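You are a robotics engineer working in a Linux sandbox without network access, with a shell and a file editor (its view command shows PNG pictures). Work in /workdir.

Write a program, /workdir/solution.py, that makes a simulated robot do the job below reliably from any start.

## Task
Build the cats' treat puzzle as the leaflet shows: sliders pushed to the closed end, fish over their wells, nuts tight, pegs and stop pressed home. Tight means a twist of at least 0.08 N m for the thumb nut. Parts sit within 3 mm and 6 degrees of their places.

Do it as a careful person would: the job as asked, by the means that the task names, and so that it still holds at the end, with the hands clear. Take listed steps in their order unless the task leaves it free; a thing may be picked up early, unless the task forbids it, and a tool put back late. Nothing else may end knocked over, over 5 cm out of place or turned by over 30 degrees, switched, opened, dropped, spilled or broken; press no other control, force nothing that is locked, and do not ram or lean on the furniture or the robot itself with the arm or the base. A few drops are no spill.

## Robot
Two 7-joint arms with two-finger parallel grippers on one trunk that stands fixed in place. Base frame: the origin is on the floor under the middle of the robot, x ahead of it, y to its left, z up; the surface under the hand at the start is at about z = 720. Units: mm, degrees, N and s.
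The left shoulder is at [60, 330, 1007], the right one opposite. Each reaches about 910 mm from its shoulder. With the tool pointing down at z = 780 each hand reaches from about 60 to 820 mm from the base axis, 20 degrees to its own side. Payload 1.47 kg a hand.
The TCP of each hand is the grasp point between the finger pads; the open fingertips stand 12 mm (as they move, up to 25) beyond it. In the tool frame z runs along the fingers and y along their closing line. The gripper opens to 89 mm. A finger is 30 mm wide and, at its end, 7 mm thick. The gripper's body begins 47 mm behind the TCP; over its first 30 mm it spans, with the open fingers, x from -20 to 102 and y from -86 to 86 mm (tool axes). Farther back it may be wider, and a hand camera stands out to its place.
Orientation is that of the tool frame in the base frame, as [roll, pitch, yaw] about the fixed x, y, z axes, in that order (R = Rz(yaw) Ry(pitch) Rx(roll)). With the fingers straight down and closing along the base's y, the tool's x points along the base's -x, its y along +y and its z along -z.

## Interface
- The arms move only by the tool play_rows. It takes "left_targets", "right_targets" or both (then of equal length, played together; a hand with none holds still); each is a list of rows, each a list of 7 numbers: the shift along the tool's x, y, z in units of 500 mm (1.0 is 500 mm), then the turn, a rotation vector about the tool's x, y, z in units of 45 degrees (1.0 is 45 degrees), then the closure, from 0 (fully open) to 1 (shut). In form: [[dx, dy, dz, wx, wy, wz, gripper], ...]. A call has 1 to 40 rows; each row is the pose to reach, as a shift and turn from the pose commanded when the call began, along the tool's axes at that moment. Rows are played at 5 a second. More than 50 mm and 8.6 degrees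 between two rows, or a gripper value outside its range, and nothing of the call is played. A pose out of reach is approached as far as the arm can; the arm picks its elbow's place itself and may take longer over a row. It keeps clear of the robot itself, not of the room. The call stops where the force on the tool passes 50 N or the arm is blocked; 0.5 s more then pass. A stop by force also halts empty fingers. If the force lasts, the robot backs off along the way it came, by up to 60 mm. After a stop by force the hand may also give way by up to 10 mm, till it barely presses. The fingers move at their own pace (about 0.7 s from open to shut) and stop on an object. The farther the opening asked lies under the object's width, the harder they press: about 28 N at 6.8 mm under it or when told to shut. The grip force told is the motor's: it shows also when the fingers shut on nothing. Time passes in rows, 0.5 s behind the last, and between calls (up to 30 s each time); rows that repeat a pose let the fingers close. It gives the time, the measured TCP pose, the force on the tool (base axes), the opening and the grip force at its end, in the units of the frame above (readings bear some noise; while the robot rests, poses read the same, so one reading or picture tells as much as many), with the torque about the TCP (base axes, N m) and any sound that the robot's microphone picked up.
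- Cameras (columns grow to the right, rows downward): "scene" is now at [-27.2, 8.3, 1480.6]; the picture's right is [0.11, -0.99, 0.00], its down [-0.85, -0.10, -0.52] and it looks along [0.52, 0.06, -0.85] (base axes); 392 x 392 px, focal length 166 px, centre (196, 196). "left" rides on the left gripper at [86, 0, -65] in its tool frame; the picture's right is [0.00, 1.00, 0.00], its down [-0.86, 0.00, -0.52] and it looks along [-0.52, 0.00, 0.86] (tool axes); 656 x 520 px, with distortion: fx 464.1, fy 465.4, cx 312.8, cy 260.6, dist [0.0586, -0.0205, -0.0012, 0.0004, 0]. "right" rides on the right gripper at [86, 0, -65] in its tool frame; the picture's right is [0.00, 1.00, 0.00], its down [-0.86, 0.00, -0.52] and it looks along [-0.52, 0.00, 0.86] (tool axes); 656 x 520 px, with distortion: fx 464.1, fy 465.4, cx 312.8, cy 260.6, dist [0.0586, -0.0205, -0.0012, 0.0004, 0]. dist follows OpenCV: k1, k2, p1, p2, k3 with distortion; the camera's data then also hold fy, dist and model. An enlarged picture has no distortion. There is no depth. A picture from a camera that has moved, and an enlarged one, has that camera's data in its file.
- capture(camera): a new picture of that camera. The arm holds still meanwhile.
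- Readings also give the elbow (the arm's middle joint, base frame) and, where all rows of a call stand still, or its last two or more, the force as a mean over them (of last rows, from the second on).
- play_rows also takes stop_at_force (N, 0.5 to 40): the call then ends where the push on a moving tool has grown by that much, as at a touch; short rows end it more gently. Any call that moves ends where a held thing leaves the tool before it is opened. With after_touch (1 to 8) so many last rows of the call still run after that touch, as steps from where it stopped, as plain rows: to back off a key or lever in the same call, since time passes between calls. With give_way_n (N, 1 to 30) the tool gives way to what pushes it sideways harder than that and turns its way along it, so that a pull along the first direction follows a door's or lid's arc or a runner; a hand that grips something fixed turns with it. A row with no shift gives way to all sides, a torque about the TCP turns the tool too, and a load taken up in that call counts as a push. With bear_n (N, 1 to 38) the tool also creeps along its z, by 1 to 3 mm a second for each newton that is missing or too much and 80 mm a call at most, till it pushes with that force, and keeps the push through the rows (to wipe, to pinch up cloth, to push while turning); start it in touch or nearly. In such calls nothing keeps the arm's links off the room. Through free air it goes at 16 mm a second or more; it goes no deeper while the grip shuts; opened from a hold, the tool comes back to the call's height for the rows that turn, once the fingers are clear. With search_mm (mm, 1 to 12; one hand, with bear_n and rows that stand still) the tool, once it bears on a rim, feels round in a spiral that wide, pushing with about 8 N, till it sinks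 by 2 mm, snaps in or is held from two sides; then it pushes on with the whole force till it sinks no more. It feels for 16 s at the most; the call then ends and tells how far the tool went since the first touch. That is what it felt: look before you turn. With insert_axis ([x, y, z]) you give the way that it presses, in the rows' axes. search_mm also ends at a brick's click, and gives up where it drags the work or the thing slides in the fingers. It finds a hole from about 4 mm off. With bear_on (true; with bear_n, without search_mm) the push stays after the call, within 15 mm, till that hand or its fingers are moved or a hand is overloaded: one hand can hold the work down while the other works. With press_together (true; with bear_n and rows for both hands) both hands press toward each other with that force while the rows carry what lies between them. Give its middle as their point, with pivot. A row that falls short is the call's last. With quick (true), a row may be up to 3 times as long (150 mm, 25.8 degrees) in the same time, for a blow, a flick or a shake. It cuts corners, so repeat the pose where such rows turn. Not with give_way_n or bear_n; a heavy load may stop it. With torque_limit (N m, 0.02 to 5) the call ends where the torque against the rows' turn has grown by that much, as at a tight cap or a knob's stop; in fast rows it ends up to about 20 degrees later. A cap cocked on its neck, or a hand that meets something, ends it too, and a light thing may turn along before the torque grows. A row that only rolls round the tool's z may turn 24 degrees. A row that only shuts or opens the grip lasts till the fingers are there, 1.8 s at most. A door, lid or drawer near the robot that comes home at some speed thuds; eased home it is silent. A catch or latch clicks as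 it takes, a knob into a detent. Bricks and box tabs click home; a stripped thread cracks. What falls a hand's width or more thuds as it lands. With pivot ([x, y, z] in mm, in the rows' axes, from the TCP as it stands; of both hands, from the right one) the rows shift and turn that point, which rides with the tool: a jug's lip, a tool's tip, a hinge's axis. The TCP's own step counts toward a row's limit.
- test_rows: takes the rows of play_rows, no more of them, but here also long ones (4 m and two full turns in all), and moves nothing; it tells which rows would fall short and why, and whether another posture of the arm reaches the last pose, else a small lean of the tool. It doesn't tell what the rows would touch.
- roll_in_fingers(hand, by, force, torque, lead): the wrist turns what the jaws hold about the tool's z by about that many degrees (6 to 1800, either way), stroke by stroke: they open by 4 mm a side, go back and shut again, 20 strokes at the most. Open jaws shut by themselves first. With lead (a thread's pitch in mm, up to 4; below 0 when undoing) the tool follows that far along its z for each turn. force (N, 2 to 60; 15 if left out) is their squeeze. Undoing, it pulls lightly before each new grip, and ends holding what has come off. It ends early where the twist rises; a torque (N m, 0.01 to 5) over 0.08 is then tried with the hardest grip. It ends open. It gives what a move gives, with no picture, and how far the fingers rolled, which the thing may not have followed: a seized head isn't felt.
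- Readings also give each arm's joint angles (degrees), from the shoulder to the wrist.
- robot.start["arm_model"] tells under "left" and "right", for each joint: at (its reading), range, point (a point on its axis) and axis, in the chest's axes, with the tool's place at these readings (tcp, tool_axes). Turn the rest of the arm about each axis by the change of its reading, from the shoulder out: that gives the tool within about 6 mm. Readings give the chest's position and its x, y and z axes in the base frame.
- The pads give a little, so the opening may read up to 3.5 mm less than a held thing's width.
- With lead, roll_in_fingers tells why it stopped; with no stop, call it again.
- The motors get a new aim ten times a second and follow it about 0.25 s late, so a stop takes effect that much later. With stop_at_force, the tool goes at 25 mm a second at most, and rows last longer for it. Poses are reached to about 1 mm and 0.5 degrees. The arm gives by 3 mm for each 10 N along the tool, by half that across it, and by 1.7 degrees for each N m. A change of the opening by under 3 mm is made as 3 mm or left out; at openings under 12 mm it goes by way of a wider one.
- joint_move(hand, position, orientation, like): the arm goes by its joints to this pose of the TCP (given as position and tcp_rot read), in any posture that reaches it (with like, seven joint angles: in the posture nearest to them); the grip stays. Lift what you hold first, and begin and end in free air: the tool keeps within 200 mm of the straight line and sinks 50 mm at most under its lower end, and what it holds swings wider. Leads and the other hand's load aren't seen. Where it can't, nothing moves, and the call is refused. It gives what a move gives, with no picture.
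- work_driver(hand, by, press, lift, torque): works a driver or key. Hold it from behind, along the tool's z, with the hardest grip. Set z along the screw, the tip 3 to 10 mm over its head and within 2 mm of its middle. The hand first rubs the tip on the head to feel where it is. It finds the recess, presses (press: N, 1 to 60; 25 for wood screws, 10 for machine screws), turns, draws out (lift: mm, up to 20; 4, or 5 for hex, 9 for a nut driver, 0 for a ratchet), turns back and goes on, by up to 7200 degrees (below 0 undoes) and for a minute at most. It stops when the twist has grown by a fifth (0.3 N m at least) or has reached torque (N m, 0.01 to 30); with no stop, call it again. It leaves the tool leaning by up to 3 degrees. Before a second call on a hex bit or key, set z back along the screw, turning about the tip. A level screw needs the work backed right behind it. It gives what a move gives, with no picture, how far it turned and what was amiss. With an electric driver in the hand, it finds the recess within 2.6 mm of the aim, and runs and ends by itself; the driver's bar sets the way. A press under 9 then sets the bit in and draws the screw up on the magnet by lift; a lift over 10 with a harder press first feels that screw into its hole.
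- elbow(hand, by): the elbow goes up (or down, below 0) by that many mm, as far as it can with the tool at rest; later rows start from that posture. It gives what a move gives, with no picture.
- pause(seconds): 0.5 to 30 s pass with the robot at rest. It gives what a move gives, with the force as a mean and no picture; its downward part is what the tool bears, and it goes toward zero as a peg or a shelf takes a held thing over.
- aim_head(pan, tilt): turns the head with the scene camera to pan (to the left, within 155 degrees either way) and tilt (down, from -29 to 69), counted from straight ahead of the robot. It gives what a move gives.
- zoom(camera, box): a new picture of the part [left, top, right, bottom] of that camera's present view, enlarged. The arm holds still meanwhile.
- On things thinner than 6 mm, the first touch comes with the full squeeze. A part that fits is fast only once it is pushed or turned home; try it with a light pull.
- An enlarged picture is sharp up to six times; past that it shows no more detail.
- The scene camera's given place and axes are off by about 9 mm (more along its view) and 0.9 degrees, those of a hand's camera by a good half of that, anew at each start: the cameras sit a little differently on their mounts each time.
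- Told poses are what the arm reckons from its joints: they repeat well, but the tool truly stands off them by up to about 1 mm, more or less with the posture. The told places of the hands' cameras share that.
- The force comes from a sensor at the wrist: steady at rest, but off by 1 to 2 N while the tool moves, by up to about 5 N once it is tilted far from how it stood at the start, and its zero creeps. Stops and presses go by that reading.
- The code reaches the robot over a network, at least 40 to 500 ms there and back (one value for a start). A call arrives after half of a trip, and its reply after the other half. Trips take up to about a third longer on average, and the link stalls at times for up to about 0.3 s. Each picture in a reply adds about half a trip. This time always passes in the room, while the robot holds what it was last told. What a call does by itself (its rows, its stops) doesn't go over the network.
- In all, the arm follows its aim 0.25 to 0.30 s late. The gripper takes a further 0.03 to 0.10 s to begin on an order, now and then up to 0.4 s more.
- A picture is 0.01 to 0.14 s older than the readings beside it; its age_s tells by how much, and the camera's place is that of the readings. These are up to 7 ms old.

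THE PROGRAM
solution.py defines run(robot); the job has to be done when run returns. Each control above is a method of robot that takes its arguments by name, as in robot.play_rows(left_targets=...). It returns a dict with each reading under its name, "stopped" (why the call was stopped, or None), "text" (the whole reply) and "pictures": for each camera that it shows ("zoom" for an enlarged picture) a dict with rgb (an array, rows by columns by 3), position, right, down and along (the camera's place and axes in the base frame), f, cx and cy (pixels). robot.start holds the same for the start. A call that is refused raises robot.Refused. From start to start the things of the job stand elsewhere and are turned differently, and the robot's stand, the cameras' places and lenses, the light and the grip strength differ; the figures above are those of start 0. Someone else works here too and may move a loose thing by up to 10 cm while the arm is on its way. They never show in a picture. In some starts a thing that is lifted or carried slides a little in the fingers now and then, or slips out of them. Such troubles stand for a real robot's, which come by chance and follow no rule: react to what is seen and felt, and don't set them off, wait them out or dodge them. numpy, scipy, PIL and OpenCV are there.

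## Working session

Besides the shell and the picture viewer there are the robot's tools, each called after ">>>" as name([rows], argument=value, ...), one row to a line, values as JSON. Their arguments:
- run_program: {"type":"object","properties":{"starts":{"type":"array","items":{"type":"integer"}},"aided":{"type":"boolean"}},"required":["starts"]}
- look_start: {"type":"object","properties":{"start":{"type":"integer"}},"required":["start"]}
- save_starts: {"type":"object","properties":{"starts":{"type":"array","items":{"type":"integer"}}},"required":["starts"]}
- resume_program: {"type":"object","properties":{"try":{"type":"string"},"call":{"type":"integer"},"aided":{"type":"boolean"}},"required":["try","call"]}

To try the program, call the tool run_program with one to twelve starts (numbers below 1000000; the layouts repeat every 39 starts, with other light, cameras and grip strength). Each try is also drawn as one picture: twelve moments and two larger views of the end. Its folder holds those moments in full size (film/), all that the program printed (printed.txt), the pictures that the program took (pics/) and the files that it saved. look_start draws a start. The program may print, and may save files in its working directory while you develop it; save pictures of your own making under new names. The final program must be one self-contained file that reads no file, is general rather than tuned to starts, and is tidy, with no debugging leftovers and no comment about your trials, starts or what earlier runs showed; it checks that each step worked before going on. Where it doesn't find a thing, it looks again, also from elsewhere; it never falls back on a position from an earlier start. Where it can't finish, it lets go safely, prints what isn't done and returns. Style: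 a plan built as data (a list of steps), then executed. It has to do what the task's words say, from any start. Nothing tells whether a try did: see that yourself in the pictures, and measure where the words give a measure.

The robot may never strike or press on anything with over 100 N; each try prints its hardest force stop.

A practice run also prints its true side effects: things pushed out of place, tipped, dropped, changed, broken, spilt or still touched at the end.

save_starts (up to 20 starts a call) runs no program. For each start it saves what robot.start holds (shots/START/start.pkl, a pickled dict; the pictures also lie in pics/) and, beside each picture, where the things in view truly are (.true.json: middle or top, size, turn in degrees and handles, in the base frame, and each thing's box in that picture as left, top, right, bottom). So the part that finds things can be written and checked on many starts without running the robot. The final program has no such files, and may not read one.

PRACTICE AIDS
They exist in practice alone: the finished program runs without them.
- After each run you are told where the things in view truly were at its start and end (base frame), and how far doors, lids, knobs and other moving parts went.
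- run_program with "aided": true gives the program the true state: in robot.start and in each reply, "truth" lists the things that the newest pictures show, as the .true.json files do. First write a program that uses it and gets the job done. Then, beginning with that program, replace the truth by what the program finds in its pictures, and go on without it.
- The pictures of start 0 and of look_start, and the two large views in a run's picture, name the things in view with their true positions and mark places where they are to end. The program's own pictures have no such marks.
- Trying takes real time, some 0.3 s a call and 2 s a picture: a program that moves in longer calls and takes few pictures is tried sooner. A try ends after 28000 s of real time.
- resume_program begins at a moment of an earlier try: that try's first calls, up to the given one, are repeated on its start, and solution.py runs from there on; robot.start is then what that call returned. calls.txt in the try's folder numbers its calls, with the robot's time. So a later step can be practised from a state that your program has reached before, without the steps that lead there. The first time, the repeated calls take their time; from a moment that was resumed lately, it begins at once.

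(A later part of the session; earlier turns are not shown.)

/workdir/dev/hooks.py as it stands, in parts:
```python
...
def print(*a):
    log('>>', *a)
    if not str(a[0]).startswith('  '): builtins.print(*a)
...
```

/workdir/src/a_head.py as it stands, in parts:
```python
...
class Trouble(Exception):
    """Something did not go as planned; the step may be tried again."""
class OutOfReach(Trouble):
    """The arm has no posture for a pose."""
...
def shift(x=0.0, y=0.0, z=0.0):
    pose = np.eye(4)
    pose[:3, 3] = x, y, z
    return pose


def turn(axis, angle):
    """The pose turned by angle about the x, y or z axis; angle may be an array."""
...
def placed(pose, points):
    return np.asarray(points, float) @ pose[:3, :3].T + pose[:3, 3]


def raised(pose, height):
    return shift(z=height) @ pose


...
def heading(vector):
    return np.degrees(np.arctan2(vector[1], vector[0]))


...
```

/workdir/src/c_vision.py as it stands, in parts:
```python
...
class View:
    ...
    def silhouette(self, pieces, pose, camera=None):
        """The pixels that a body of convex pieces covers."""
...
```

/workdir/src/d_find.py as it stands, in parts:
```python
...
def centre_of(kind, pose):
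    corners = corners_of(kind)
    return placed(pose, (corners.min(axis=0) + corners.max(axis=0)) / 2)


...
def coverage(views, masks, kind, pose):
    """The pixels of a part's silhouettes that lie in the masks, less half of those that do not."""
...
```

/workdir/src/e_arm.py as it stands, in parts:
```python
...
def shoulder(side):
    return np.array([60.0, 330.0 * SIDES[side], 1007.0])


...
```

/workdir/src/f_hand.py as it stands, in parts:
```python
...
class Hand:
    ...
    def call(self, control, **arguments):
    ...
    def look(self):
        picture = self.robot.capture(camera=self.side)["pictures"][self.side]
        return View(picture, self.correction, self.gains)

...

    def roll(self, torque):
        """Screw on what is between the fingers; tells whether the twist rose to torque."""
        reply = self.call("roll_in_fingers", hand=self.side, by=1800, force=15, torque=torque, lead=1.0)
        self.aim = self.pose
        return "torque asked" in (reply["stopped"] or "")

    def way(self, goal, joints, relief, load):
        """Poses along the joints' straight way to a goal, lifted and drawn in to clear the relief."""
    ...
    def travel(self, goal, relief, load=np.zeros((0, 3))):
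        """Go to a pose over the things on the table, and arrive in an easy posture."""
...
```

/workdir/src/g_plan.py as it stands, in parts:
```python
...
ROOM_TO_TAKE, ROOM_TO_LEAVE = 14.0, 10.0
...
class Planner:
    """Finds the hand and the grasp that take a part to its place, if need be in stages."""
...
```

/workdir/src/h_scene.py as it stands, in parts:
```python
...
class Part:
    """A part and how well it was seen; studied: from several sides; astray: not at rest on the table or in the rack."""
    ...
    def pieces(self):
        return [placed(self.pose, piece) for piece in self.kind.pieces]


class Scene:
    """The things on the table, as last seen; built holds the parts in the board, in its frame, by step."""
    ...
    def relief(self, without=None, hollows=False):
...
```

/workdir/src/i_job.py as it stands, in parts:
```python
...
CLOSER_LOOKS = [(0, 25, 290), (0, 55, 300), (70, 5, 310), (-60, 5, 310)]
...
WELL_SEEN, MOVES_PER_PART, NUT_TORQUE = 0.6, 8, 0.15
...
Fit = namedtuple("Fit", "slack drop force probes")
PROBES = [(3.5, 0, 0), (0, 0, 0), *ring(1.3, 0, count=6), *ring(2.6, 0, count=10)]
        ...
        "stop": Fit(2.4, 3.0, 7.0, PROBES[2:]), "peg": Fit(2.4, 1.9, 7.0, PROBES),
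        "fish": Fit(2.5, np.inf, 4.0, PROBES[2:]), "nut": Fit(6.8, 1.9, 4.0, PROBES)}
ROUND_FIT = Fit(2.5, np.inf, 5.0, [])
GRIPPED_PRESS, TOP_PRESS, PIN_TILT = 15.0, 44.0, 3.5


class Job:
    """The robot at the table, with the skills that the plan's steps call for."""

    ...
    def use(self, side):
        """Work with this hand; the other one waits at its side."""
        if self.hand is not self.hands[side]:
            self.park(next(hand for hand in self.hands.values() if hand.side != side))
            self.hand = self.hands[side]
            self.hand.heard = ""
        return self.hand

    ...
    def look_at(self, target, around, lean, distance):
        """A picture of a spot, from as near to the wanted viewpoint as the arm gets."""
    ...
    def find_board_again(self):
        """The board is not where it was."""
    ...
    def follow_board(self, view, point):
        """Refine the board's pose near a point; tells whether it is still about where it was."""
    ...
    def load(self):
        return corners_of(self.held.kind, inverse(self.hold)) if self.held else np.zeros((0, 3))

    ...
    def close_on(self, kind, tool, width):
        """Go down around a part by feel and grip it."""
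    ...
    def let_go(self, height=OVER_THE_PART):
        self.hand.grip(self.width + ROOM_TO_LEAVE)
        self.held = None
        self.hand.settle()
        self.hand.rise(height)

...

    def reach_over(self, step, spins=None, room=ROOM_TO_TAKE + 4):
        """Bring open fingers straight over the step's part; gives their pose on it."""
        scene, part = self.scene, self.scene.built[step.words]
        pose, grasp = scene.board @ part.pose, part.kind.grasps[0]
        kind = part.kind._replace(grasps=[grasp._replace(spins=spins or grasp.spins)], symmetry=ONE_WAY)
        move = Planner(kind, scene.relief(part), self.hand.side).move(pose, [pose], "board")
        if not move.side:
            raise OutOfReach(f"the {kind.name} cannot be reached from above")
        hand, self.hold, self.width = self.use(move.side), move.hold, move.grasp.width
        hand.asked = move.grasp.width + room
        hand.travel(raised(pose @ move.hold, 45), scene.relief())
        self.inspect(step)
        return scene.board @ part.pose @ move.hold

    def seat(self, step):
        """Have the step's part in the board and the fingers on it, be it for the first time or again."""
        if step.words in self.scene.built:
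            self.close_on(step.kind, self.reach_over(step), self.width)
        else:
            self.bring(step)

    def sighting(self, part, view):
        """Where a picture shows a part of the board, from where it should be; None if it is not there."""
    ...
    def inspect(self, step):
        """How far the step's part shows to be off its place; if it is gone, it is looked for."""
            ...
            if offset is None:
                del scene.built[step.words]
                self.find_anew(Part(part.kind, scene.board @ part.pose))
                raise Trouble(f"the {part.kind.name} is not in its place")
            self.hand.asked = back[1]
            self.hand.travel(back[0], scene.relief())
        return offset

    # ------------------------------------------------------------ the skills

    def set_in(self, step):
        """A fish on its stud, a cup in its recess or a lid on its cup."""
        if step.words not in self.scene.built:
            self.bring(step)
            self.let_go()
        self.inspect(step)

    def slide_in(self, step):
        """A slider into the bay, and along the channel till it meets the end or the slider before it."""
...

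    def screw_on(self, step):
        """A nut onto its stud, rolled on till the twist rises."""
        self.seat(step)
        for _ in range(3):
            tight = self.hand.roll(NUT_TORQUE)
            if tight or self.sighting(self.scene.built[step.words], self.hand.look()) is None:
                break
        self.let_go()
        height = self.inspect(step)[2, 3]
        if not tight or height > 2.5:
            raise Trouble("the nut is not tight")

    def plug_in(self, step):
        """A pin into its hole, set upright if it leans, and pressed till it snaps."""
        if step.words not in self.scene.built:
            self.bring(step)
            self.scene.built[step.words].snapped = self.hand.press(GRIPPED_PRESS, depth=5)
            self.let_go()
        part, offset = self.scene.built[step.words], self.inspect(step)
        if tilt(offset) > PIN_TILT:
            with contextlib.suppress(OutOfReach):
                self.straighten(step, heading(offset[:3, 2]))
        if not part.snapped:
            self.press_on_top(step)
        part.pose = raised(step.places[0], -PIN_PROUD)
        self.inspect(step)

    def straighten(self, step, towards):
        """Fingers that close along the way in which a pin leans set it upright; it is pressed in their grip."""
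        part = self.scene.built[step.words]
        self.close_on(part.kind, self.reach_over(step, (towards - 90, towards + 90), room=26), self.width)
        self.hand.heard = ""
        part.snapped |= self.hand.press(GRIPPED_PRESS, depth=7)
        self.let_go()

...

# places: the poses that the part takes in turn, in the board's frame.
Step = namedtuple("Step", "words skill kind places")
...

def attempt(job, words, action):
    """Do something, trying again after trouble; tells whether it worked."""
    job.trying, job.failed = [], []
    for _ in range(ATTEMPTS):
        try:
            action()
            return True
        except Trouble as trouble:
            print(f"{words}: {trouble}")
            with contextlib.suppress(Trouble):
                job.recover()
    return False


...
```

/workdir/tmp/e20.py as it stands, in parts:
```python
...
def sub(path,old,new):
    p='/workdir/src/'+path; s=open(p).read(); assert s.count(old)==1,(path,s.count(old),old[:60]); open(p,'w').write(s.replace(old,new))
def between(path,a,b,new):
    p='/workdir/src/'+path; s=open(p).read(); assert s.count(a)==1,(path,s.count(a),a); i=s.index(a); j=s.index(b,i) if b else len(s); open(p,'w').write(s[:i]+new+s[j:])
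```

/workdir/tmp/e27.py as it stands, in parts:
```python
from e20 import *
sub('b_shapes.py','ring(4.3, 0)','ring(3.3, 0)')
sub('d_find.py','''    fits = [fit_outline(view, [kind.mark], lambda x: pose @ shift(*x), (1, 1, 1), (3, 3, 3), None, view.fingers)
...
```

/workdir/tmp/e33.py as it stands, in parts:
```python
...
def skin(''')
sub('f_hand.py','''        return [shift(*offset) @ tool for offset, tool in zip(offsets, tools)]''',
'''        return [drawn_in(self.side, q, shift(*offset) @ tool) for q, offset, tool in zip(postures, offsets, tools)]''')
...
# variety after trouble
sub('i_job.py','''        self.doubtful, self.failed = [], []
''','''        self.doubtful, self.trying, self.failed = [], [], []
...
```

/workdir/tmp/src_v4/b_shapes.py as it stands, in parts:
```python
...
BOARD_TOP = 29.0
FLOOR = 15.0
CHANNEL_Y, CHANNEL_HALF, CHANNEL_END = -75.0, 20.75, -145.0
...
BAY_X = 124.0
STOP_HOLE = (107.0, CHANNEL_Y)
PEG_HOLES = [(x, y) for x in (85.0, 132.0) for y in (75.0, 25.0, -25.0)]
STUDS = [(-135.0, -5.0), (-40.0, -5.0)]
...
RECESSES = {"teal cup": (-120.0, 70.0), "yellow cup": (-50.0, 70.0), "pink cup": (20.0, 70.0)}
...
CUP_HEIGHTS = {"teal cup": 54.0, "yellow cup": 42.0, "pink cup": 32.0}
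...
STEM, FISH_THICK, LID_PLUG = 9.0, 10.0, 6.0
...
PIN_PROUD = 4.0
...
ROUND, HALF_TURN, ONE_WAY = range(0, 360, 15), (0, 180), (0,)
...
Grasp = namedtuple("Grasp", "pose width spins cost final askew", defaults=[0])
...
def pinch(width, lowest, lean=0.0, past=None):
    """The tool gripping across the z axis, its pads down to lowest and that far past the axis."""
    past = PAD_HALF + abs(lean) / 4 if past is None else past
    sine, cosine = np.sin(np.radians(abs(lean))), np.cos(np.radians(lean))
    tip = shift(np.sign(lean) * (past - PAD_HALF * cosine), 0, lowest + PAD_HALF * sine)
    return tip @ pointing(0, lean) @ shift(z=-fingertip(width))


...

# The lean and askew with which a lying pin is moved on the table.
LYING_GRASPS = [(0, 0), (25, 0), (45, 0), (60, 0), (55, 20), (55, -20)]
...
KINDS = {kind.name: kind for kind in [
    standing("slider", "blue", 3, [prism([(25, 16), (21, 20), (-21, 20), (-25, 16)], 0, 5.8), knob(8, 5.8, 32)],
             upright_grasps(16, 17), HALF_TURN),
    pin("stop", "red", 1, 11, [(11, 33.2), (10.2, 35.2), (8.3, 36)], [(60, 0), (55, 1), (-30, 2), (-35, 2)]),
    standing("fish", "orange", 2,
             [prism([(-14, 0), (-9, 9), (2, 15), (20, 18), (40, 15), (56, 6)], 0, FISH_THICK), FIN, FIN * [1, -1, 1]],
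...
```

View /workdir/tmp/a.png

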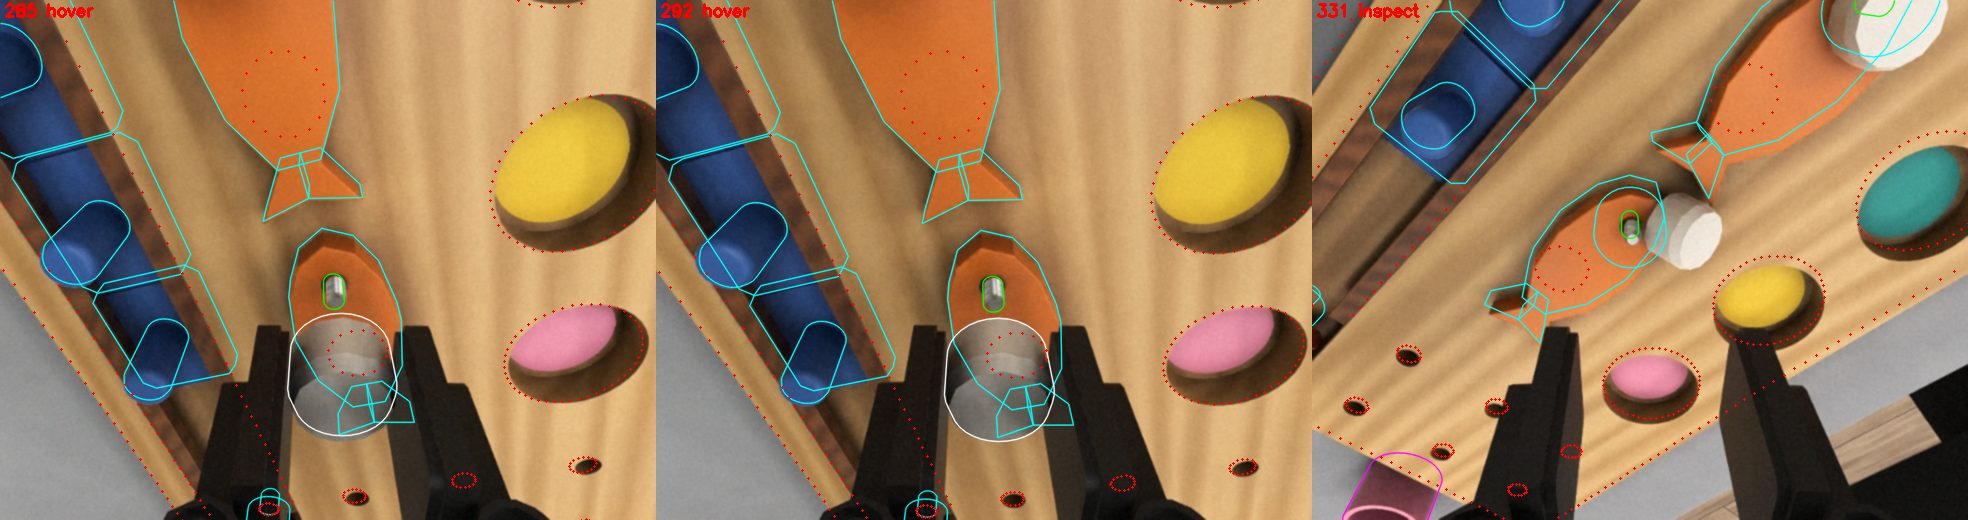

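```bash
cd /workdir/tmp && export OPENBLAS_NUM_THREADS=1; cp -r ../src src_v5; cat > e35.py <<'E'
from e20 import *
sub('i_job.py','"nut": Fit(6.8, 1.9, 4.0, PROBES)}','"nut": Fit(7.7, 2.4, 4.0, PROBES[1:])}')
sub('b_shapes.py','''# The lean and askew''','''TAIL_GRASPS = [Grasp(shift(54) @ turn("z", side) @ pinch(30, 2), 30, ONE_WAY, 0, True) for side in HALF_TURN]
# The lean and askew''')
sub('f_hand.py','''    def roll(self, torque):
        """Screw on what is between the fingers; tells whether the twist rose to torque."""
        reply = self.call("roll_in_fingers", hand=self.side, by=1800, force=15, torque=torque, lead=1.0)
''','''    def roll(self, by, torque):
        """Screw what is between the fingers on, or off; tells whether the twist rose to torque."""
        reply = self.call("roll_in_fingers", hand=self.side, by=by, force=15, torque=torque, lead=float(np.sign(by)))
''')
between('i_job.py','    def reach_over(self','    def seat(self','''    def reach_over(self, step, grasps=None, room=ROOM_TO_TAKE + 4):
        """Bring open fingers straight over the step's part; gives their pose on it."""
        scene, part = self.scene, self.scene.built[step.words]
        pose = scene.board @ part.pose
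        kind = part.kind._replace(grasps=grasps or part.kind.grasps[:1], symmetry=ONE_WAY)
        move = Planner(kind, scene.relief(part), self.hand.side).move(pose, [pose], "board")
        if not move.side:
            raise OutOfReach(f"the {kind.name} cannot be reached from above")
        hand, self.hold, self.width = self.use(move.side), move.hold, move.grasp.width
        hand.asked = move.grasp.width + room
        hand.travel(raised(pose @ move.hold, 45), scene.relief())
        self.inspect(step)
        return scene.board @ part.pose @ move.hold

''')
sub('i_job.py','''    # ------------------------------------------------------------ the skills
''','''    def locate(self, step, changes):
        """Look at the step's part, which is free to move in one way; gives the change of its place that shows."""
        scene, part, place = self.scene, self.scene.built[step.words], step.places[-1]
        view = self.look_at(centre_of(part.kind, scene.board @ place), *CLOSER_LOOKS[0])
        if not self.follow_board(view, placed(scene.board, place[:3, 3])):
            self.find_board_again()
        others = [piece for other in scene.built.values() if other is not part and other.kind is part.kind
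                  for piece in other.pieces()]
        mask = view.mask(part.kind.colour) & ~view.silhouette(others, scene.board)
        change = max(changes, key=lambda change: coverage([view], [mask], part.kind, scene.board @ place @ change))
        part.pose = place @ change
        return change

    # ------------------------------------------------------------ the skills
''')
between('i_job.py','    def screw_on(self','    def plug_in(self','''    def keep_closed(self, step):
        """The sliders pushed to the closed end again, if the last one has been moved."""
        if self.locate(step.other, SLIDER_PLAY)[0, 3] > SLIDER_SLACK:
            self.slide_in(step.other)

    def screw_on(self, step):
        """A nut tight on its stud; if the fish under it has turned, that is put right and the nut tightened anew."""
        for slack in FISH_SLACKS:
            self.tighten(step)
            if abs(heading(self.locate(step.other, FISH_PLAY)[:, 0])) < slack:
                return
            self.seat(step)
            self.hand.roll(-120, 3 * NUT_TORQUE)
            self.let_go()
            self.line_up(step.other)
        raise Trouble("the fish does not stay over its well")

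    def tighten(self, step):
        """Roll a nut on till the twist rises."""
        self.seat(step)
        for _ in range(3):
            tight = self.hand.roll(1800, NUT_TORQUE)
            if tight or self.sighting(self.scene.built[step.words], self.hand.look()) is None:
                break
        self.let_go()
        height = self.inspect(step)[2, 3]
        if not tight or height > 2.5:
            raise Trouble("the nut is not tight")

    def line_up(self, step):
        """Swing a fish about its stud, by the tail, till it lies over its well."""
        self.locate(step, FISH_PLAY)
        scene, part = self.scene, self.scene.built[step.words]
        self.close_on(part.kind, self.reach_over(step, TAIL_GRASPS), self.width)
        swings = np.linspace(heading(part.pose[:, 0]), 0, 8)[1:]
        self.hand.move(*scene.board @ step.places[0] @ turn("z", swings) @ self.hold)
        part.pose = step.places[0]
        self.let_go()

''')
sub('i_job.py','''        self.close_on(part.kind, self.reach_over(step, (towards - 90, towards + 90), room=26), self.width)
''','''        grasp = part.kind.grasps[0]._replace(spins=(towards - 90, towards + 90))
        self.close_on(part.kind, self.reach_over(step, [grasp], room=26), self.width)
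''')
sub('i_job.py','''GRIPPED_PRESS, TOP_PRESS, PIN_TILT = 15.0, 44.0, 3.5
''','''GRIPPED_PRESS, TOP_PRESS, PIN_TILT = 15.0, 44.0, 3.5
# How a fish can swing and a slider run back, and how much of that is let pass (at each tightening of the nut).
FISH_PLAY, FISH_SLACKS = turn("z", np.arange(-90, 90, 0.75)), (3.5, 4.5, 5.5)
SLIDER_PLAY, SLIDER_SLACK = [shift(x) for x in np.arange(-3, 100, 0.5)], 2.0
''')
between('i_job.py','# places: the poses that the part takes','def attempt(','''# places: the poses that the part takes in turn, in the board's frame; other: a step whose part must stay put.
Step = namedtuple("Step", "words skill kind places other", defaults=[None, None, None])
ATTEMPTS = 8


def make_plan(board):
    """The leaflet's steps; the pegs go in from the far side, so that none stands in the way."""
    holes = sorted(PEG_HOLES, key=lambda hole: -np.linalg.norm(placed(board, (*hole, 0)) - shoulder("right")))
    sliders = [Step(f"slider {i + 1} at the closed end", Job.slide_in, KINDS["slider"],
                    [shift(x, CHANNEL_Y, FLOOR) for x in (BAY_X, CHANNEL_END + 25 + 50 * i)]) for i in range(3)]
    stop = Step("stop pressed home", Job.plug_in, KINDS["stop"], [shift(*STOP_HOLE, FLOOR - STEM + PIN_PROUD)])
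    fish = [Step(f"fish {i + 1} over its well", Job.set_in, KINDS["fish"], [shift(*stud, BOARD_TOP)])
            for i, stud in enumerate(STUDS)]
    nuts = [Step(f"nut {i + 1} tight", Job.screw_on, KINDS["nut"], [shift(*stud, BOARD_TOP + FISH_THICK + 1)], fish[i])
            for i, stud in enumerate(STUDS)]
    pegs = [Step(f"peg {i + 1} pressed home", Job.plug_in, KINDS["peg"], [shift(*hole, BOARD_TOP - STEM + PIN_PROUD)])
            for i, hole in enumerate(holes)]
    cups = [Step(f"{name} in its recess", Job.set_in, KINDS[name], [shift(*centre, FLOOR)])
            for name, centre in RECESSES.items()]
    lids = [Step(f"lid on the {name}", Job.set_in, KINDS["lid"], [shift(*centre, FLOOR + CUP_HEIGHTS[name] - LID_PLUG)])
            for name, centre in RECESSES.items()]
    last_check = Step("sliders still at the closed end", Job.keep_closed, other=sliders[-1])
    return [*sliders, stop, *fish, *nuts, *pegs, *cups, *lids, last_check]


''')
E
python e35.py; cd ..; python dev/undef.py; cat tmp/x_odd.py | head -60
cat > tmp/t38.py <<'E'
from t36 import *
class H: pass
for run,ns in [('016_start46',(603,611,619)),('017_start52',(288,334,337,340,343,346,349))]:
  for n in ns:
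    d,v=load(run,n); j=Job.__new__(Job); j.scene=s=Scene(); s.board=d['board']; j.held=None; plan=make_plan(s.board)
    s.built={st.words:Part(KINDS[k],p) for st,(k,p) in zip(plan,d['built'])}; j.look_at=lambda *a:v; j.find_board_again=lambda:print('lost')
    print(run,n,'slider',j.locate(plan[2],SLIDER_PLAY)[0,3],'fish',[round(heading(j.locate(plan[i],FISH_PLAY)[:,0]),2) for i in (4,5)])
E
cd tmp; python t38.py
```

```text
undefined {}
unused ['_PICS', 'w', '__getattr__', '_']
import random
def _spoil(job, step, rng, where):
    scene = job.scene
    job.fetch(step); hand, relief = job.hand, scene.relief()
    spot = placed(scene.board, (*where, 0)); pin = not is_upright(step.kind.rest)
    outward = heading(spot - shoulder(hand.side))
    for _ in range(200):
        tool = pointing(outward + rng.uniform(-80, 80), rng.uniform(20, 65) if pin else rng.uniform(55, 70))
        part = tool @ inverse(job.hold)
        if pin and abs(tilt(part) - 90) > 35 and _ < 150: continue
        tool = shift(*spot - centre_of(step.kind, part)) @ tool
        low = min(relief.clearances(placed(tool, np.vstack([job.load(), gripper_points(job.width + 14)])))[1], 0)
        tool = raised(tool, -low + (8 if pin else rng.uniform(20, 45)))
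        if relief.judge(hand.side, tool, (job.width + 14,))[1] < 6: break
    hand.travel(tool, relief, job.load()); hand.grip(job.width + 14)
    log(' DROPPED', step.kind.name, where, tilt(job.held_pose()))
    job.recover_drop = True; job.width = 200; job.recover()
def _run(robot):
    job = Job(robot); job.survey(); rng = random.Random(int(job.scene.board[0, 3]))
    steps = {s.words[:len(k)] == k and k: s for k in ('slider 1', 'slider 2', 'slider 3', 'stop', 'fish 1', 'nut 1', 'nut 2', 'peg 1', 'peg 2', 'peg 3', 'peg 4', 'peg 5', 'teal', 'yellow', 'pink', 'lid on the t', 'lid on the y', 'lid on the p') for s in _make_plan(job.scene.board) if s.words[:len(k)] == k}
    x = job.scene.board[0, 3]
    lists = [[('slider 1', (0, 20)), ('slider 2', (190, 0)), ('stop', (124, -75)), ('nut 1', (50, 20)), ('nut 2', (-190, 0))],
             [('teal', (50, 0)), ('lid on the t', (-30, -75)), ('yellow', (-50, 70)), ('lid on the y', (-195, 0)), ('pink', (195, 0))],
             [('peg 1', (0, -75)), ('peg 2', (171, 0)), ('peg 3', (20, 70)), ('peg 4', (60, 40)), ('peg 5', (-20, -5))]]
    for key, where in lists[int(np.argmin([np.linalg.norm(job.scene.board[:2, 3] - b) for b in BOARDS]))]:
        step = steps[key]
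        log(f"== spoil {step.words} t={_ST['t']:.0f}")
        try: _spoil(job, step, rng, where)
        except Trouble as e:
            print('spoil', step.words, str(e)[:90])
            with contextlib.suppress(Trouble): job.recover()
        def only_bring():
            job.bring(step); job.let_go(); job.inspect(step)
        attempt(job, step.words, only_bring if 'nut' in key else functools.partial(step.skill, job, step))
BOARDS = np.array([[572.0, 69.0], [520.0, 0.0], [506.0, 40.0]])
ATTEMPTS = 3
016_start46 603 slider 5.5 fish [np.float64(-0.75), np.float64(-1.5)]
016_start46 611 slider -2.5 fish [np.float64(-0.75), np.float64(-1.5)]
016_start46 619 slider 19.0 fish [np.float64(-1.5), np.float64(-1.5)]
017_start52 288 slider 1.0 fish [np.float64(0.0), np.float64(-0.75)]
017_start52 334 slider 1.5 fish [np.float64(0.75), np.float64(1.5)]
017_start52 337 slider 1.0 fish [np.float64(0.0), np.float64(1.5)]
017_start52 340 slider 1.5 fish [np.float64(0.0), np.float64(1.5)]
017_start52 343 slider 1.5 fish [np.float64(-0.75), np.float64(0.75)]
017_start52 346 slider 3.5 fish [np.float64(-0.75), np.float64(1.5)]
017_start52 349 slider 2.0 fish [np.float64(3.0), np.float64(3.0)]
```

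```bash
cd /workdir; ls; wc -l src/*.py; ls runs | tail -20; cat dev/build.py
```

```text
dev
log.txt
pics
runs
shots
solution.py
src
start0
tmp
   116 src/a_head.py
   148 src/b_shapes.py
   273 src/c_vision.py
   308 src/d_find.py
   137 src/e_arm.py
   218 src/f_hand.py
   123 src/g_plan.py
   133 src/h_scene.py
   637 src/i_job.py
  2093 total
010_start0
011_start0
012_start1
012_start10
012_start8
013_start1
013_start19
013_start36
014_start11
014_start22
014_start3
015_start12
015_start23
015_start4
016_start44
016_start45
016_start46
017_start48
017_start52
017_start84
import glob,sys
src=''.join(open(f).read() for f in sorted(glob.glob('/workdir/src/*.py')))
if len(sys.argv)>1:
    src+=open('/workdir/dev/hooks.py').read()+'ONLY = lambda w, b: '+sys.argv[1]+'\n'
    if len(sys.argv)>2: src+=open(sys.argv[2]).read()
open('/workdir/solution.py','w').write(src); compile(src,'s','exec'); print(len(src.splitlines()),'lines')
```

```bash
cd /workdir; cat src/a_head.py src/b_shapes.py
```

```text
"""Build the cats' treat puzzle in the order of its leaflet.

The hand cameras are calibrated on the board and on the fingers, and the table is surveyed.
Each step of PLAN then takes one part: a grasp that suits both ends of the trip is chosen with
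a model of the arms, the part is looked at before it is taken and again in the fingers over its
place, it is set in by feel, and the result is checked in a picture.

Poses are 4 x 4 matrices in the base frame. Units are mm, degrees and N.
"""
import contextlib
import functools
import itertools
from collections import namedtuple

import cv2
import numpy as np
from scipy.ndimage import binary_fill_holes, map_coordinates
from scipy.spatial.transform import Rotation

TABLE = 720.0
UP = np.array([0.0, 0.0, 1.0])


class Trouble(Exception):
    """Something did not go as planned; the step may be tried again."""


class OutOfReach(Trouble):
    """The arm has no posture for a pose."""


class Refused(Trouble):
    """The robot did not take a call."""


# ---------------------------------------------------------------- poses

def shift(x=0.0, y=0.0, z=0.0):
    pose = np.eye(4)
    pose[:3, 3] = x, y, z
    return pose


def turn(axis, angle):
    """The pose turned by angle about the x, y or z axis; angle may be an array."""
    i, j = {"x": (1, 2), "y": (2, 0), "z": (0, 1)}[axis]
    angle = np.radians(angle)
    pose = np.zeros(np.shape(angle) + (4, 4)) + np.eye(4)
    pose[..., i, i] = pose[..., j, j] = np.cos(angle)
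    pose[..., j, i] = np.sin(angle)
    pose[..., i, j] = -np.sin(angle)
    return pose


def from_vector(vector):
    """The pose of a shift and a rotation vector."""
    pose = shift(*vector[:3])
    pose[:3, :3] = cv2.Rodrigues(np.radians(np.array(vector[3:6], float)))[0]
    return pose


def to_vector(pose):
    return np.r_[pose[:3, 3], Rotation.from_matrix(pose[:3, :3]).as_rotvec(degrees=True)]


def inverse(pose):
    result = np.eye(4)
    result[:3, :3] = pose[:3, :3].T
    result[:3, 3] = -pose[:3, 3] @ pose[:3, :3]
    return result


def placed(pose, points):
    return np.asarray(points, float) @ pose[:3, :3].T + pose[:3, 3]


def raised(pose, height):
    return shift(z=height) @ pose


def about(point, change):
    """A change of pose that turns about a point."""
    return shift(*point) @ change @ shift(*-np.asarray(point))


def gap(a, b):
    """The distance and the angle between two poses."""
    vector = to_vector(inverse(a) @ b)
    return np.linalg.norm(vector[:3]), np.linalg.norm(vector[3:])


def is_upright(pose):
    return pose[2, 2] > 0.9


def tilt(pose):
    return angle_between(pose[:3, 2], UP)


def wrap(angle):
    return (angle + 180.0) % 360.0 - 180.0


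def heading(vector):
    return np.degrees(np.arctan2(vector[1], vector[0]))


def angle_between(a, b):
    return np.degrees(np.arctan2(np.linalg.norm(np.cross(a, b)), np.dot(a, b)))


def pointing(side, lean=0.0):
    """Fingers down, the camera's side toward the heading side, fingers leant to that side."""
    return turn("z", side) @ turn("x", 180.0) @ turn("y", lean)


# ---------------------------------------------------------------- the kit

def ring(radius, z, x=0.0, y=0.0, count=32):
    angles = np.linspace(0, 2 * np.pi, count, endpoint=False)
    return np.c_[x + radius * np.cos(angles), y + radius * np.sin(angles), np.full(count, z)]


def turned(*profile):
    """The corners of a convex body of revolution, from (radius, z) pairs."""
    return np.vstack([ring(radius, z) for radius, z in profile])


def prism(half_outline, low, high):
    """The corners of a convex plate that is symmetric about its x axis."""
    return np.array([(x, side * y, z) for x, y in half_outline for side in (1, -1)
                     for z in (low, high)], float)


def block(xs, ys, zs):
    return np.array(list(itertools.product(xs, ys, zs)), float)


# The board's frame: origin on the table under its middle, x toward the channel's open end.
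BOARD_HALF = (160.0, 110.0)
BOARD_TOP = 29.0
FLOOR = 15.0
CHANNEL_Y, CHANNEL_HALF, CHANNEL_END = -75.0, 20.75, -145.0
LIPS_END, LIPS_HALF_GAP = 88.0, 11.7
BAY_X = 124.0
STOP_HOLE = (107.0, CHANNEL_Y)
PEG_HOLES = [(x, y) for x in (85.0, 132.0) for y in (75.0, 25.0, -25.0)]
STUDS = [(-135.0, -5.0), (-40.0, -5.0)]
STUD_TOP = 49.0
WELLS = [(-95.0, -5.0), (0.0, -5.0)]
RECESSES = {"teal cup": (-120.0, 70.0), "yellow cup": (-50.0, 70.0), "pink cup": (20.0, 70.0)}
HOLE_RADIUS, WELL_RADIUS, RECESS_RADIUS = 5.25, 11.0, 23.6
CUP_HEIGHTS = {"teal cup": 54.0, "yellow cup": 42.0, "pink cup": 32.0}
RACK_TOP = 14.0
RACK_HOLES = [(x, y) for x in (-45.0, 0.0, 45.0) for y in (-22.5, 22.5)]
STEM, FISH_THICK, LID_PLUG = 9.0, 10.0, 6.0
# How far a pin stands out of its hole in the board before it is pressed home.
PIN_PROUD = 4.0
# The leaflet's frame: origin under the middle of its lower edge, x toward its back.
LEAFLET_HALF, LEAFLET_DEPTH, LEAFLET_HEIGHT = 210.0, 193.0, 265.0
LEAFLET_RIDGE = 135.0
LEAFLET_STEPS = [block((x, LEAFLET_DEPTH), (-LEAFLET_HALF, LEAFLET_HALF),
                       (min(1, (x + 9) / LEAFLET_RIDGE) * LEAFLET_HEIGHT,)) for x in range(0, 135, 9)]
LEAFLET = np.vstack([block((-6, LEAFLET_DEPTH), (-LEAFLET_HALF - 8, LEAFLET_HALF + 8), (0,)), LEAFLET_STEPS[-1]])
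BOARD = block((-BOARD_HALF[0], BOARD_HALF[0]), (-BOARD_HALF[1], BOARD_HALF[1]), (0, BOARD_TOP))
HOLLOWS = [block((CHANNEL_END, LIPS_END), CHANNEL_Y + np.array([-1, 1]) * LIPS_HALF_GAP, (FLOOR,)),
           block((LIPS_END, BOARD_HALF[0]), CHANNEL_Y + np.array([-1, 1]) * CHANNEL_HALF, (FLOOR,)),
           *[ring(RECESS_RADIUS, FLOOR, *centre) for centre in RECESSES.values()]]

PAD_HALF = 15.5
ROUND, HALF_TURN, ONE_WAY = range(0, 360, 15), (0, 180), (0,)

# pose: the tool in the part's frame; spins: turns about the part's z that give a like grasp;
# final: whether the part can be set in with it, or only be moved on the table;
# askew: how far the closing fingers turn a lying pin into line.
Grasp = namedtuple("Grasp", "pose width spins cost final askew", defaults=[0])
# pieces: convex bodies; rest: how it lies on the table; symmetry: turns about its z that
# leave it the same; yaws: the turns on the table that look different; mark: a round edge on
# one end face, which tells that end from the other.
Kind = namedtuple("Kind", "name colour count pieces rest symmetry yaws grasps mark", defaults=[None])


def corners_of(kind, pose=np.eye(4)):
    return placed(pose, np.vstack(kind.pieces))


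def fingertip(opening):
    """How far the fingertips stand beyond the TCP."""
    return np.interp(opening, (0, 16, 24, 36, 60, 75, 89), (24.6, 25.3, 25.1, 24.1, 20.8, 17.2, 12.1))


def pinch(width, lowest, lean=0.0, past=None):
    """The tool gripping across the z axis, its pads down to lowest and that far past the axis."""
    past = PAD_HALF + abs(lean) / 4 if past is None else past
    sine, cosine = np.sin(np.radians(abs(lean))), np.cos(np.radians(lean))
    tip = shift(np.sign(lean) * (past - PAD_HALF * cosine), 0, lowest + PAD_HALF * sine)
    return tip @ pointing(0, lean) @ shift(z=-fingertip(width))


def upright_grasps(width, lowest, spins=ROUND, steepest=35):
    return [Grasp(pinch(width, lowest, lean), width, spins, abs(lean) / 10, abs(lean) <= steepest)
            for lean in (0, 20, -20, 35)]


def fish_grasps():
    return [grasp._replace(pose=shift(20) @ turn("z", side) @ grasp.pose)
            for grasp in upright_grasps(36, 2, ONE_WAY) for side in HALF_TURN]


TAIL_GRASPS = [Grasp(shift(54) @ turn("z", side) @ pinch(30, 2), 30, ONE_WAY, 0, True) for side in HALF_TURN]
# The lean and askew with which a lying pin is moved on the table.
LYING_GRASPS = [(0, 0), (25, 0), (45, 0), (60, 0), (55, 20), (55, -20)]


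def pin(name, colour, count, radius, crown, leans):
    """A peg or the stop: a body on a stem, which lies on the table."""
    pieces = [turned((radius, STEM), *crown), turned((3.8, 0), (4.9, 1.1), (4.9, STEM))]
    width, length = 2 * radius, crown[-1][1]
    taper = heading((crown[0][1] - STEM, radius - crown[0][0]))
    rest = shift(STEM - length / 2, 0, radius) @ turn("y", 90 + taper) @ shift(z=-STEM)
    grasps = [Grasp(pinch(width, 25), width, ROUND, 0, True)]
    grasps += [Grasp(pinch(width, 21.5, lean, past), width, ROUND, lean / 10, True) for lean, past in ((20, 24), (35, 21))]
    grasps += [Grasp(pinch(width, STEM + 2, lean, radius - 1.5), width, HALF_TURN, cost, True)
               for lean, cost in leans]
    for side, (lean, askew) in itertools.product(range(0, 360, 90), LYING_GRASPS):
        across = side % 180 == 0
        span, middle = (width, STEM / 3) if across else (length, 0)
        pose = inverse(rest) @ shift(middle) @ turn("z", side) @ pinch(span, 1.5, lean)
        if across or not askew:
            grasps.append(Grasp(pose, span, ONE_WAY, lean / 25 + abs(askew) / 4 + (0 if across else 3), False, askew))
    return Kind(name, colour, count, pieces, rest, ROUND, ROUND, grasps)


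def standing(name, colour, count, pieces, grasps, symmetry=ROUND, mark=None):
    yaws = {ROUND: ONE_WAY, HALF_TURN: range(0, 180, 15), ONE_WAY: ROUND}[symmetry]
    return Kind(name, colour, count, pieces, np.eye(4), symmetry, yaws, grasps, mark)


def knob(radius, low, high):
    return turned((radius, low), (radius, high - 2.8), (radius - 0.8, high - 0.8), (radius - 2.8, high))


FIN = np.array([(x, y, z) for x, y in [(56, 0), (56, 6), (69.6, 14.6), (66, 0)] for z in (0, FISH_THICK)])

KINDS = {kind.name: kind for kind in [
    standing("slider", "blue", 3, [prism([(25, 16), (21, 20), (-21, 20), (-25, 16)], 0, 5.8), knob(8, 5.8, 32)],
             upright_grasps(16, 17), HALF_TURN),
    pin("stop", "red", 1, 11, [(11, 33.2), (10.2, 35.2), (8.3, 36)], [(60, 0), (55, 1), (-30, 2), (-35, 2)]),
    standing("fish", "orange", 2,
             [prism([(-14, 0), (-9, 9), (2, 15), (20, 18), (40, 15), (56, 6)], 0, FISH_THICK), FIN, FIN * [1, -1, 1]],
             fish_grasps(), ONE_WAY),
    standing("nut", "white", 2, [turned((12.5, 0), (12.5, 12), (10.8, 16))], upright_grasps(24, 4, steepest=0),
             mark=ring(3.3, 0)),
    pin("peg", "green", 6, 8, [(7.4, 38.1), (6.4, 43.4), (5.1, 45.4), (2.8, 46.6), (0, 47)],
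        [(60, 0), (55, 1), (65, 1), (-30, 2), (-35, 2)]),
    *[standing(name, name.split()[0], 1, [turned((23, 0), (23, height))],
               upright_grasps(46, max(17, height - 22)), mark=ring(20, height))
      for name, height in CUP_HEIGHTS.items()],
    standing("lid", "brown", 3,
             [turned((19, 0), (19, LID_PLUG)), turned((24, LID_PLUG), (24, 9.2), (23.3, 10)), knob(7.3, 10, 27)],
             upright_grasps(14, 12.5), mark=ring(19, 0)),
    standing("rack", "brown", 1, [block((-65, 65), (-40, 40), (0, RACK_TOP))], [], HALF_TURN),
]}
```

```bash
cd /workdir; cat src/g_plan.py
```

```text
# ---------------------------------------------------------------- choosing grasps

# hold: the tool in the part's frame; goal: the part's pose at the end of the move;
# target: "table", "rack", "board", or "anyhow" for a part that is only to lie more handily.
Move = namedtuple("Move", "cost side grasp hold goal target")
NO_MOVE = Move(np.inf, None, None, None, None, None)
ROOM_TO_TAKE, ROOM_TO_LEAVE = 14.0, 10.0
LEANS = (-55, -45, -25, 0, 25, 45, 55, 65)
EXTRA_MOVE, GOOD_ENOUGH, FAILED_BEFORE = 5.0, 5.0, 8.0


def cheapest(moves):
    return min(moves, key=lambda move: move.cost, default=NO_MOVE)


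def level_grasps(kind, pose):
    """Grasps of a part in any pose, with the closing line level and along or across its axis."""
    spins = range(0, 180, 30 if kind.symmetry is ROUND else 90)
    lines = [pose[:3, 2], np.cross(pose[:3, 2], UP), *(pose @ turn("z", spins))[:, :3, 1]]
    corners, grasps = corners_of(kind, pose), []
    for side in {round(heading(line)) % 180 - 90 for line in lines if abs(line[2]) < 0.2 < np.linalg.norm(line)}:
        across = corners @ turn("z", side)[:3, 1]
        width = np.ptp(across)
        middle = (corners[across < across.min() + 1.5].mean(axis=0) + corners[across > across.max() - 1.5].mean(axis=0)) / 2
        for way, lean, aside, depth in itertools.product(HALF_TURN, LEANS, (0, -11, 11), (4, 9, 18)):
            tool = shift(*middle) @ pointing(side + way, lean) @ shift(aside, 0, depth - fingertip(width))
            cost = abs(lean) / 30 + abs(aside) / 4 + 12 / depth + width / 25
            grasps.append(Grasp(inverse(pose) @ tool, width, ONE_WAY, cost, False))
    return [grasp for grasp in grasps if grasp.width < 70]


class Planner:
    """Finds the hand and the grasp that take a part to its place, if need be in stages."""

    def __init__(self, kind, relief, side, places=(), racks=(), failed=()):
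        """side: the hand at work; failed: poses of the tool that have led to trouble."""
        self.kind, self.relief, self.side, self.places, self.failed = kind, relief, side, places, failed
        self.racks = racks if not is_upright(kind.rest) else []
        self.judged = {}

    def judge(self, side, tool, width, room):
        key = side, width, room, (np.round(tool, 3) + 0.0).tobytes()
        if key not in self.judged:
            joints, cost = self.relief.judge(side, tool, (width, width + room))
            repeats = sum(distance < 8 and angle < 12 for distance, angle in (gap(tool, old) for old in self.failed))
            self.judged[key] = joints, cost + FAILED_BEFORE * repeats
        return self.judged[key]

    def move(self, pose, goals, target):
        """The best single move of a part from a pose to the first goal, and on through the others."""
        best = NO_MOVE
        symmetry = self.kind.symmetry if is_upright(goals[0]) else ONE_WAY
        for grasp in sorted(self.kind.grasps, key=lambda grasp: grasp.cost):
            if target == "board" and not grasp.final:
                continue
            in_line = twisted(self.kind, pose, grasp.askew)
            for side, spin in itertools.product(SIDES, grasp.spins):
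                hold = turn("z", spin) @ grasp.pose
                cost = grasp.cost + (side != self.side)
                if cost >= best.cost or (pose @ hold)[2, 2] > -0.3:
                    continue
                taking, awkward = self.judge(side, in_line @ hold, grasp.width, ROOM_TO_TAKE)
                cost += awkward
                for angle in symmetry if cost < best.cost else ():
                    ends = [self.judge(side, goal @ turn("z", angle) @ hold, grasp.width, ROOM_TO_LEAVE)
                            for goal in goals]
                    total = cost + max(awkward for _, awkward in ends)
                    if total < best.cost:
                        total += abs(ends[0][0] - taking).max() / 120
                        best = cheapest([best, Move(total, side, grasp, hold, goals[0] @ turn("z", angle), target)])
        return best

    def without_table(self, pose):
        """The first move of the best way to the board, straight or by the rack."""
        best = self.move(pose, self.places, "board")
        for hole in self.racks if best.cost > EXTRA_MOVE and not is_upright(pose) else ():
            onward = self.move(hole, self.places, "board").cost + EXTRA_MOVE
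            if onward < best.cost:
                first = self.move(pose, [hole], "rack")
                best = cheapest([best, first._replace(cost=first.cost + onward)])
        return best

    def by_table(self, pose, spots, limit):
        """The first move of the best way by a free spot of the table, if it costs under limit."""
        best = NO_MOVE._replace(cost=limit)
        for spot in spots:
            for yaw in self.kind.yaws[::2]:
                stop = shift(*spot) @ turn("z", yaw) @ self.kind.rest
                first = self.move(pose, [stop], "table")
                if first.cost + EXTRA_MOVE < best.cost:
                    total = first.cost + EXTRA_MOVE + self.without_table(stop).cost
                    best = cheapest([best, first._replace(cost=total)])
            if best.side and best.cost < EXTRA_MOVE + 2 * GOOD_ENOUGH:
                break
        return best if best.side else NO_MOVE

    def anyhow(self, pose, spots):
        """The best move to a free spot for a part that is astray or hemmed in; it is righted as far as can be."""
        kind, best = self.kind, NO_MOVE
        grasps = level_grasps(kind, pose) + [grasp._replace(pose=turn("z", spin) @ grasp.pose)
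                                             for grasp in kind.grasps if grasp.final for spin in grasp.spins]
        for side in SIDES:
            ends = []
            for lean in LEANS:
                tools = [shift(*spot + 20 * UP) @ pointing(towards, lean) @ shift(z=-20)
                         for spot in spots for towards in range(0, 360, 30)]
                costs = [self.judge(side, tool, 45, ROOM_TO_LEAVE)[1] + i / 30 for i, tool in enumerate(tools)]
                ends += [(min(costs), tools[np.argmin(costs)])] if tools else []
            for grasp in sorted(grasps, key=lambda grasp: grasp.cost):
                cost, taking = grasp.cost + (side != self.side), pose @ grasp.pose
                if cost >= best.cost or taking[2, 2] > -0.3:
                    continue
                cost += self.judge(side, taking, grasp.width, ROOM_TO_LEAVE)[1]
                for awkward, tool in ends if cost < best.cost else ():
                    goal = tool @ inverse(grasp.pose)
                    lowest = corners_of(kind, goal)[:, 2].min()
                    fall = max(0, lowest + 1 - placed(tool, gripper_points(grasp.width))[:, 2].min())
                    total = cost + awkward + abs(tilt(goal) - tilt(kind.rest)) / 5 + fall / 2
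                    goal = raised(goal, TABLE + fall - lowest)
                    best = cheapest([best, Move(total, side, grasp, grasp.pose, goal, "anyhow")])
        return best
```

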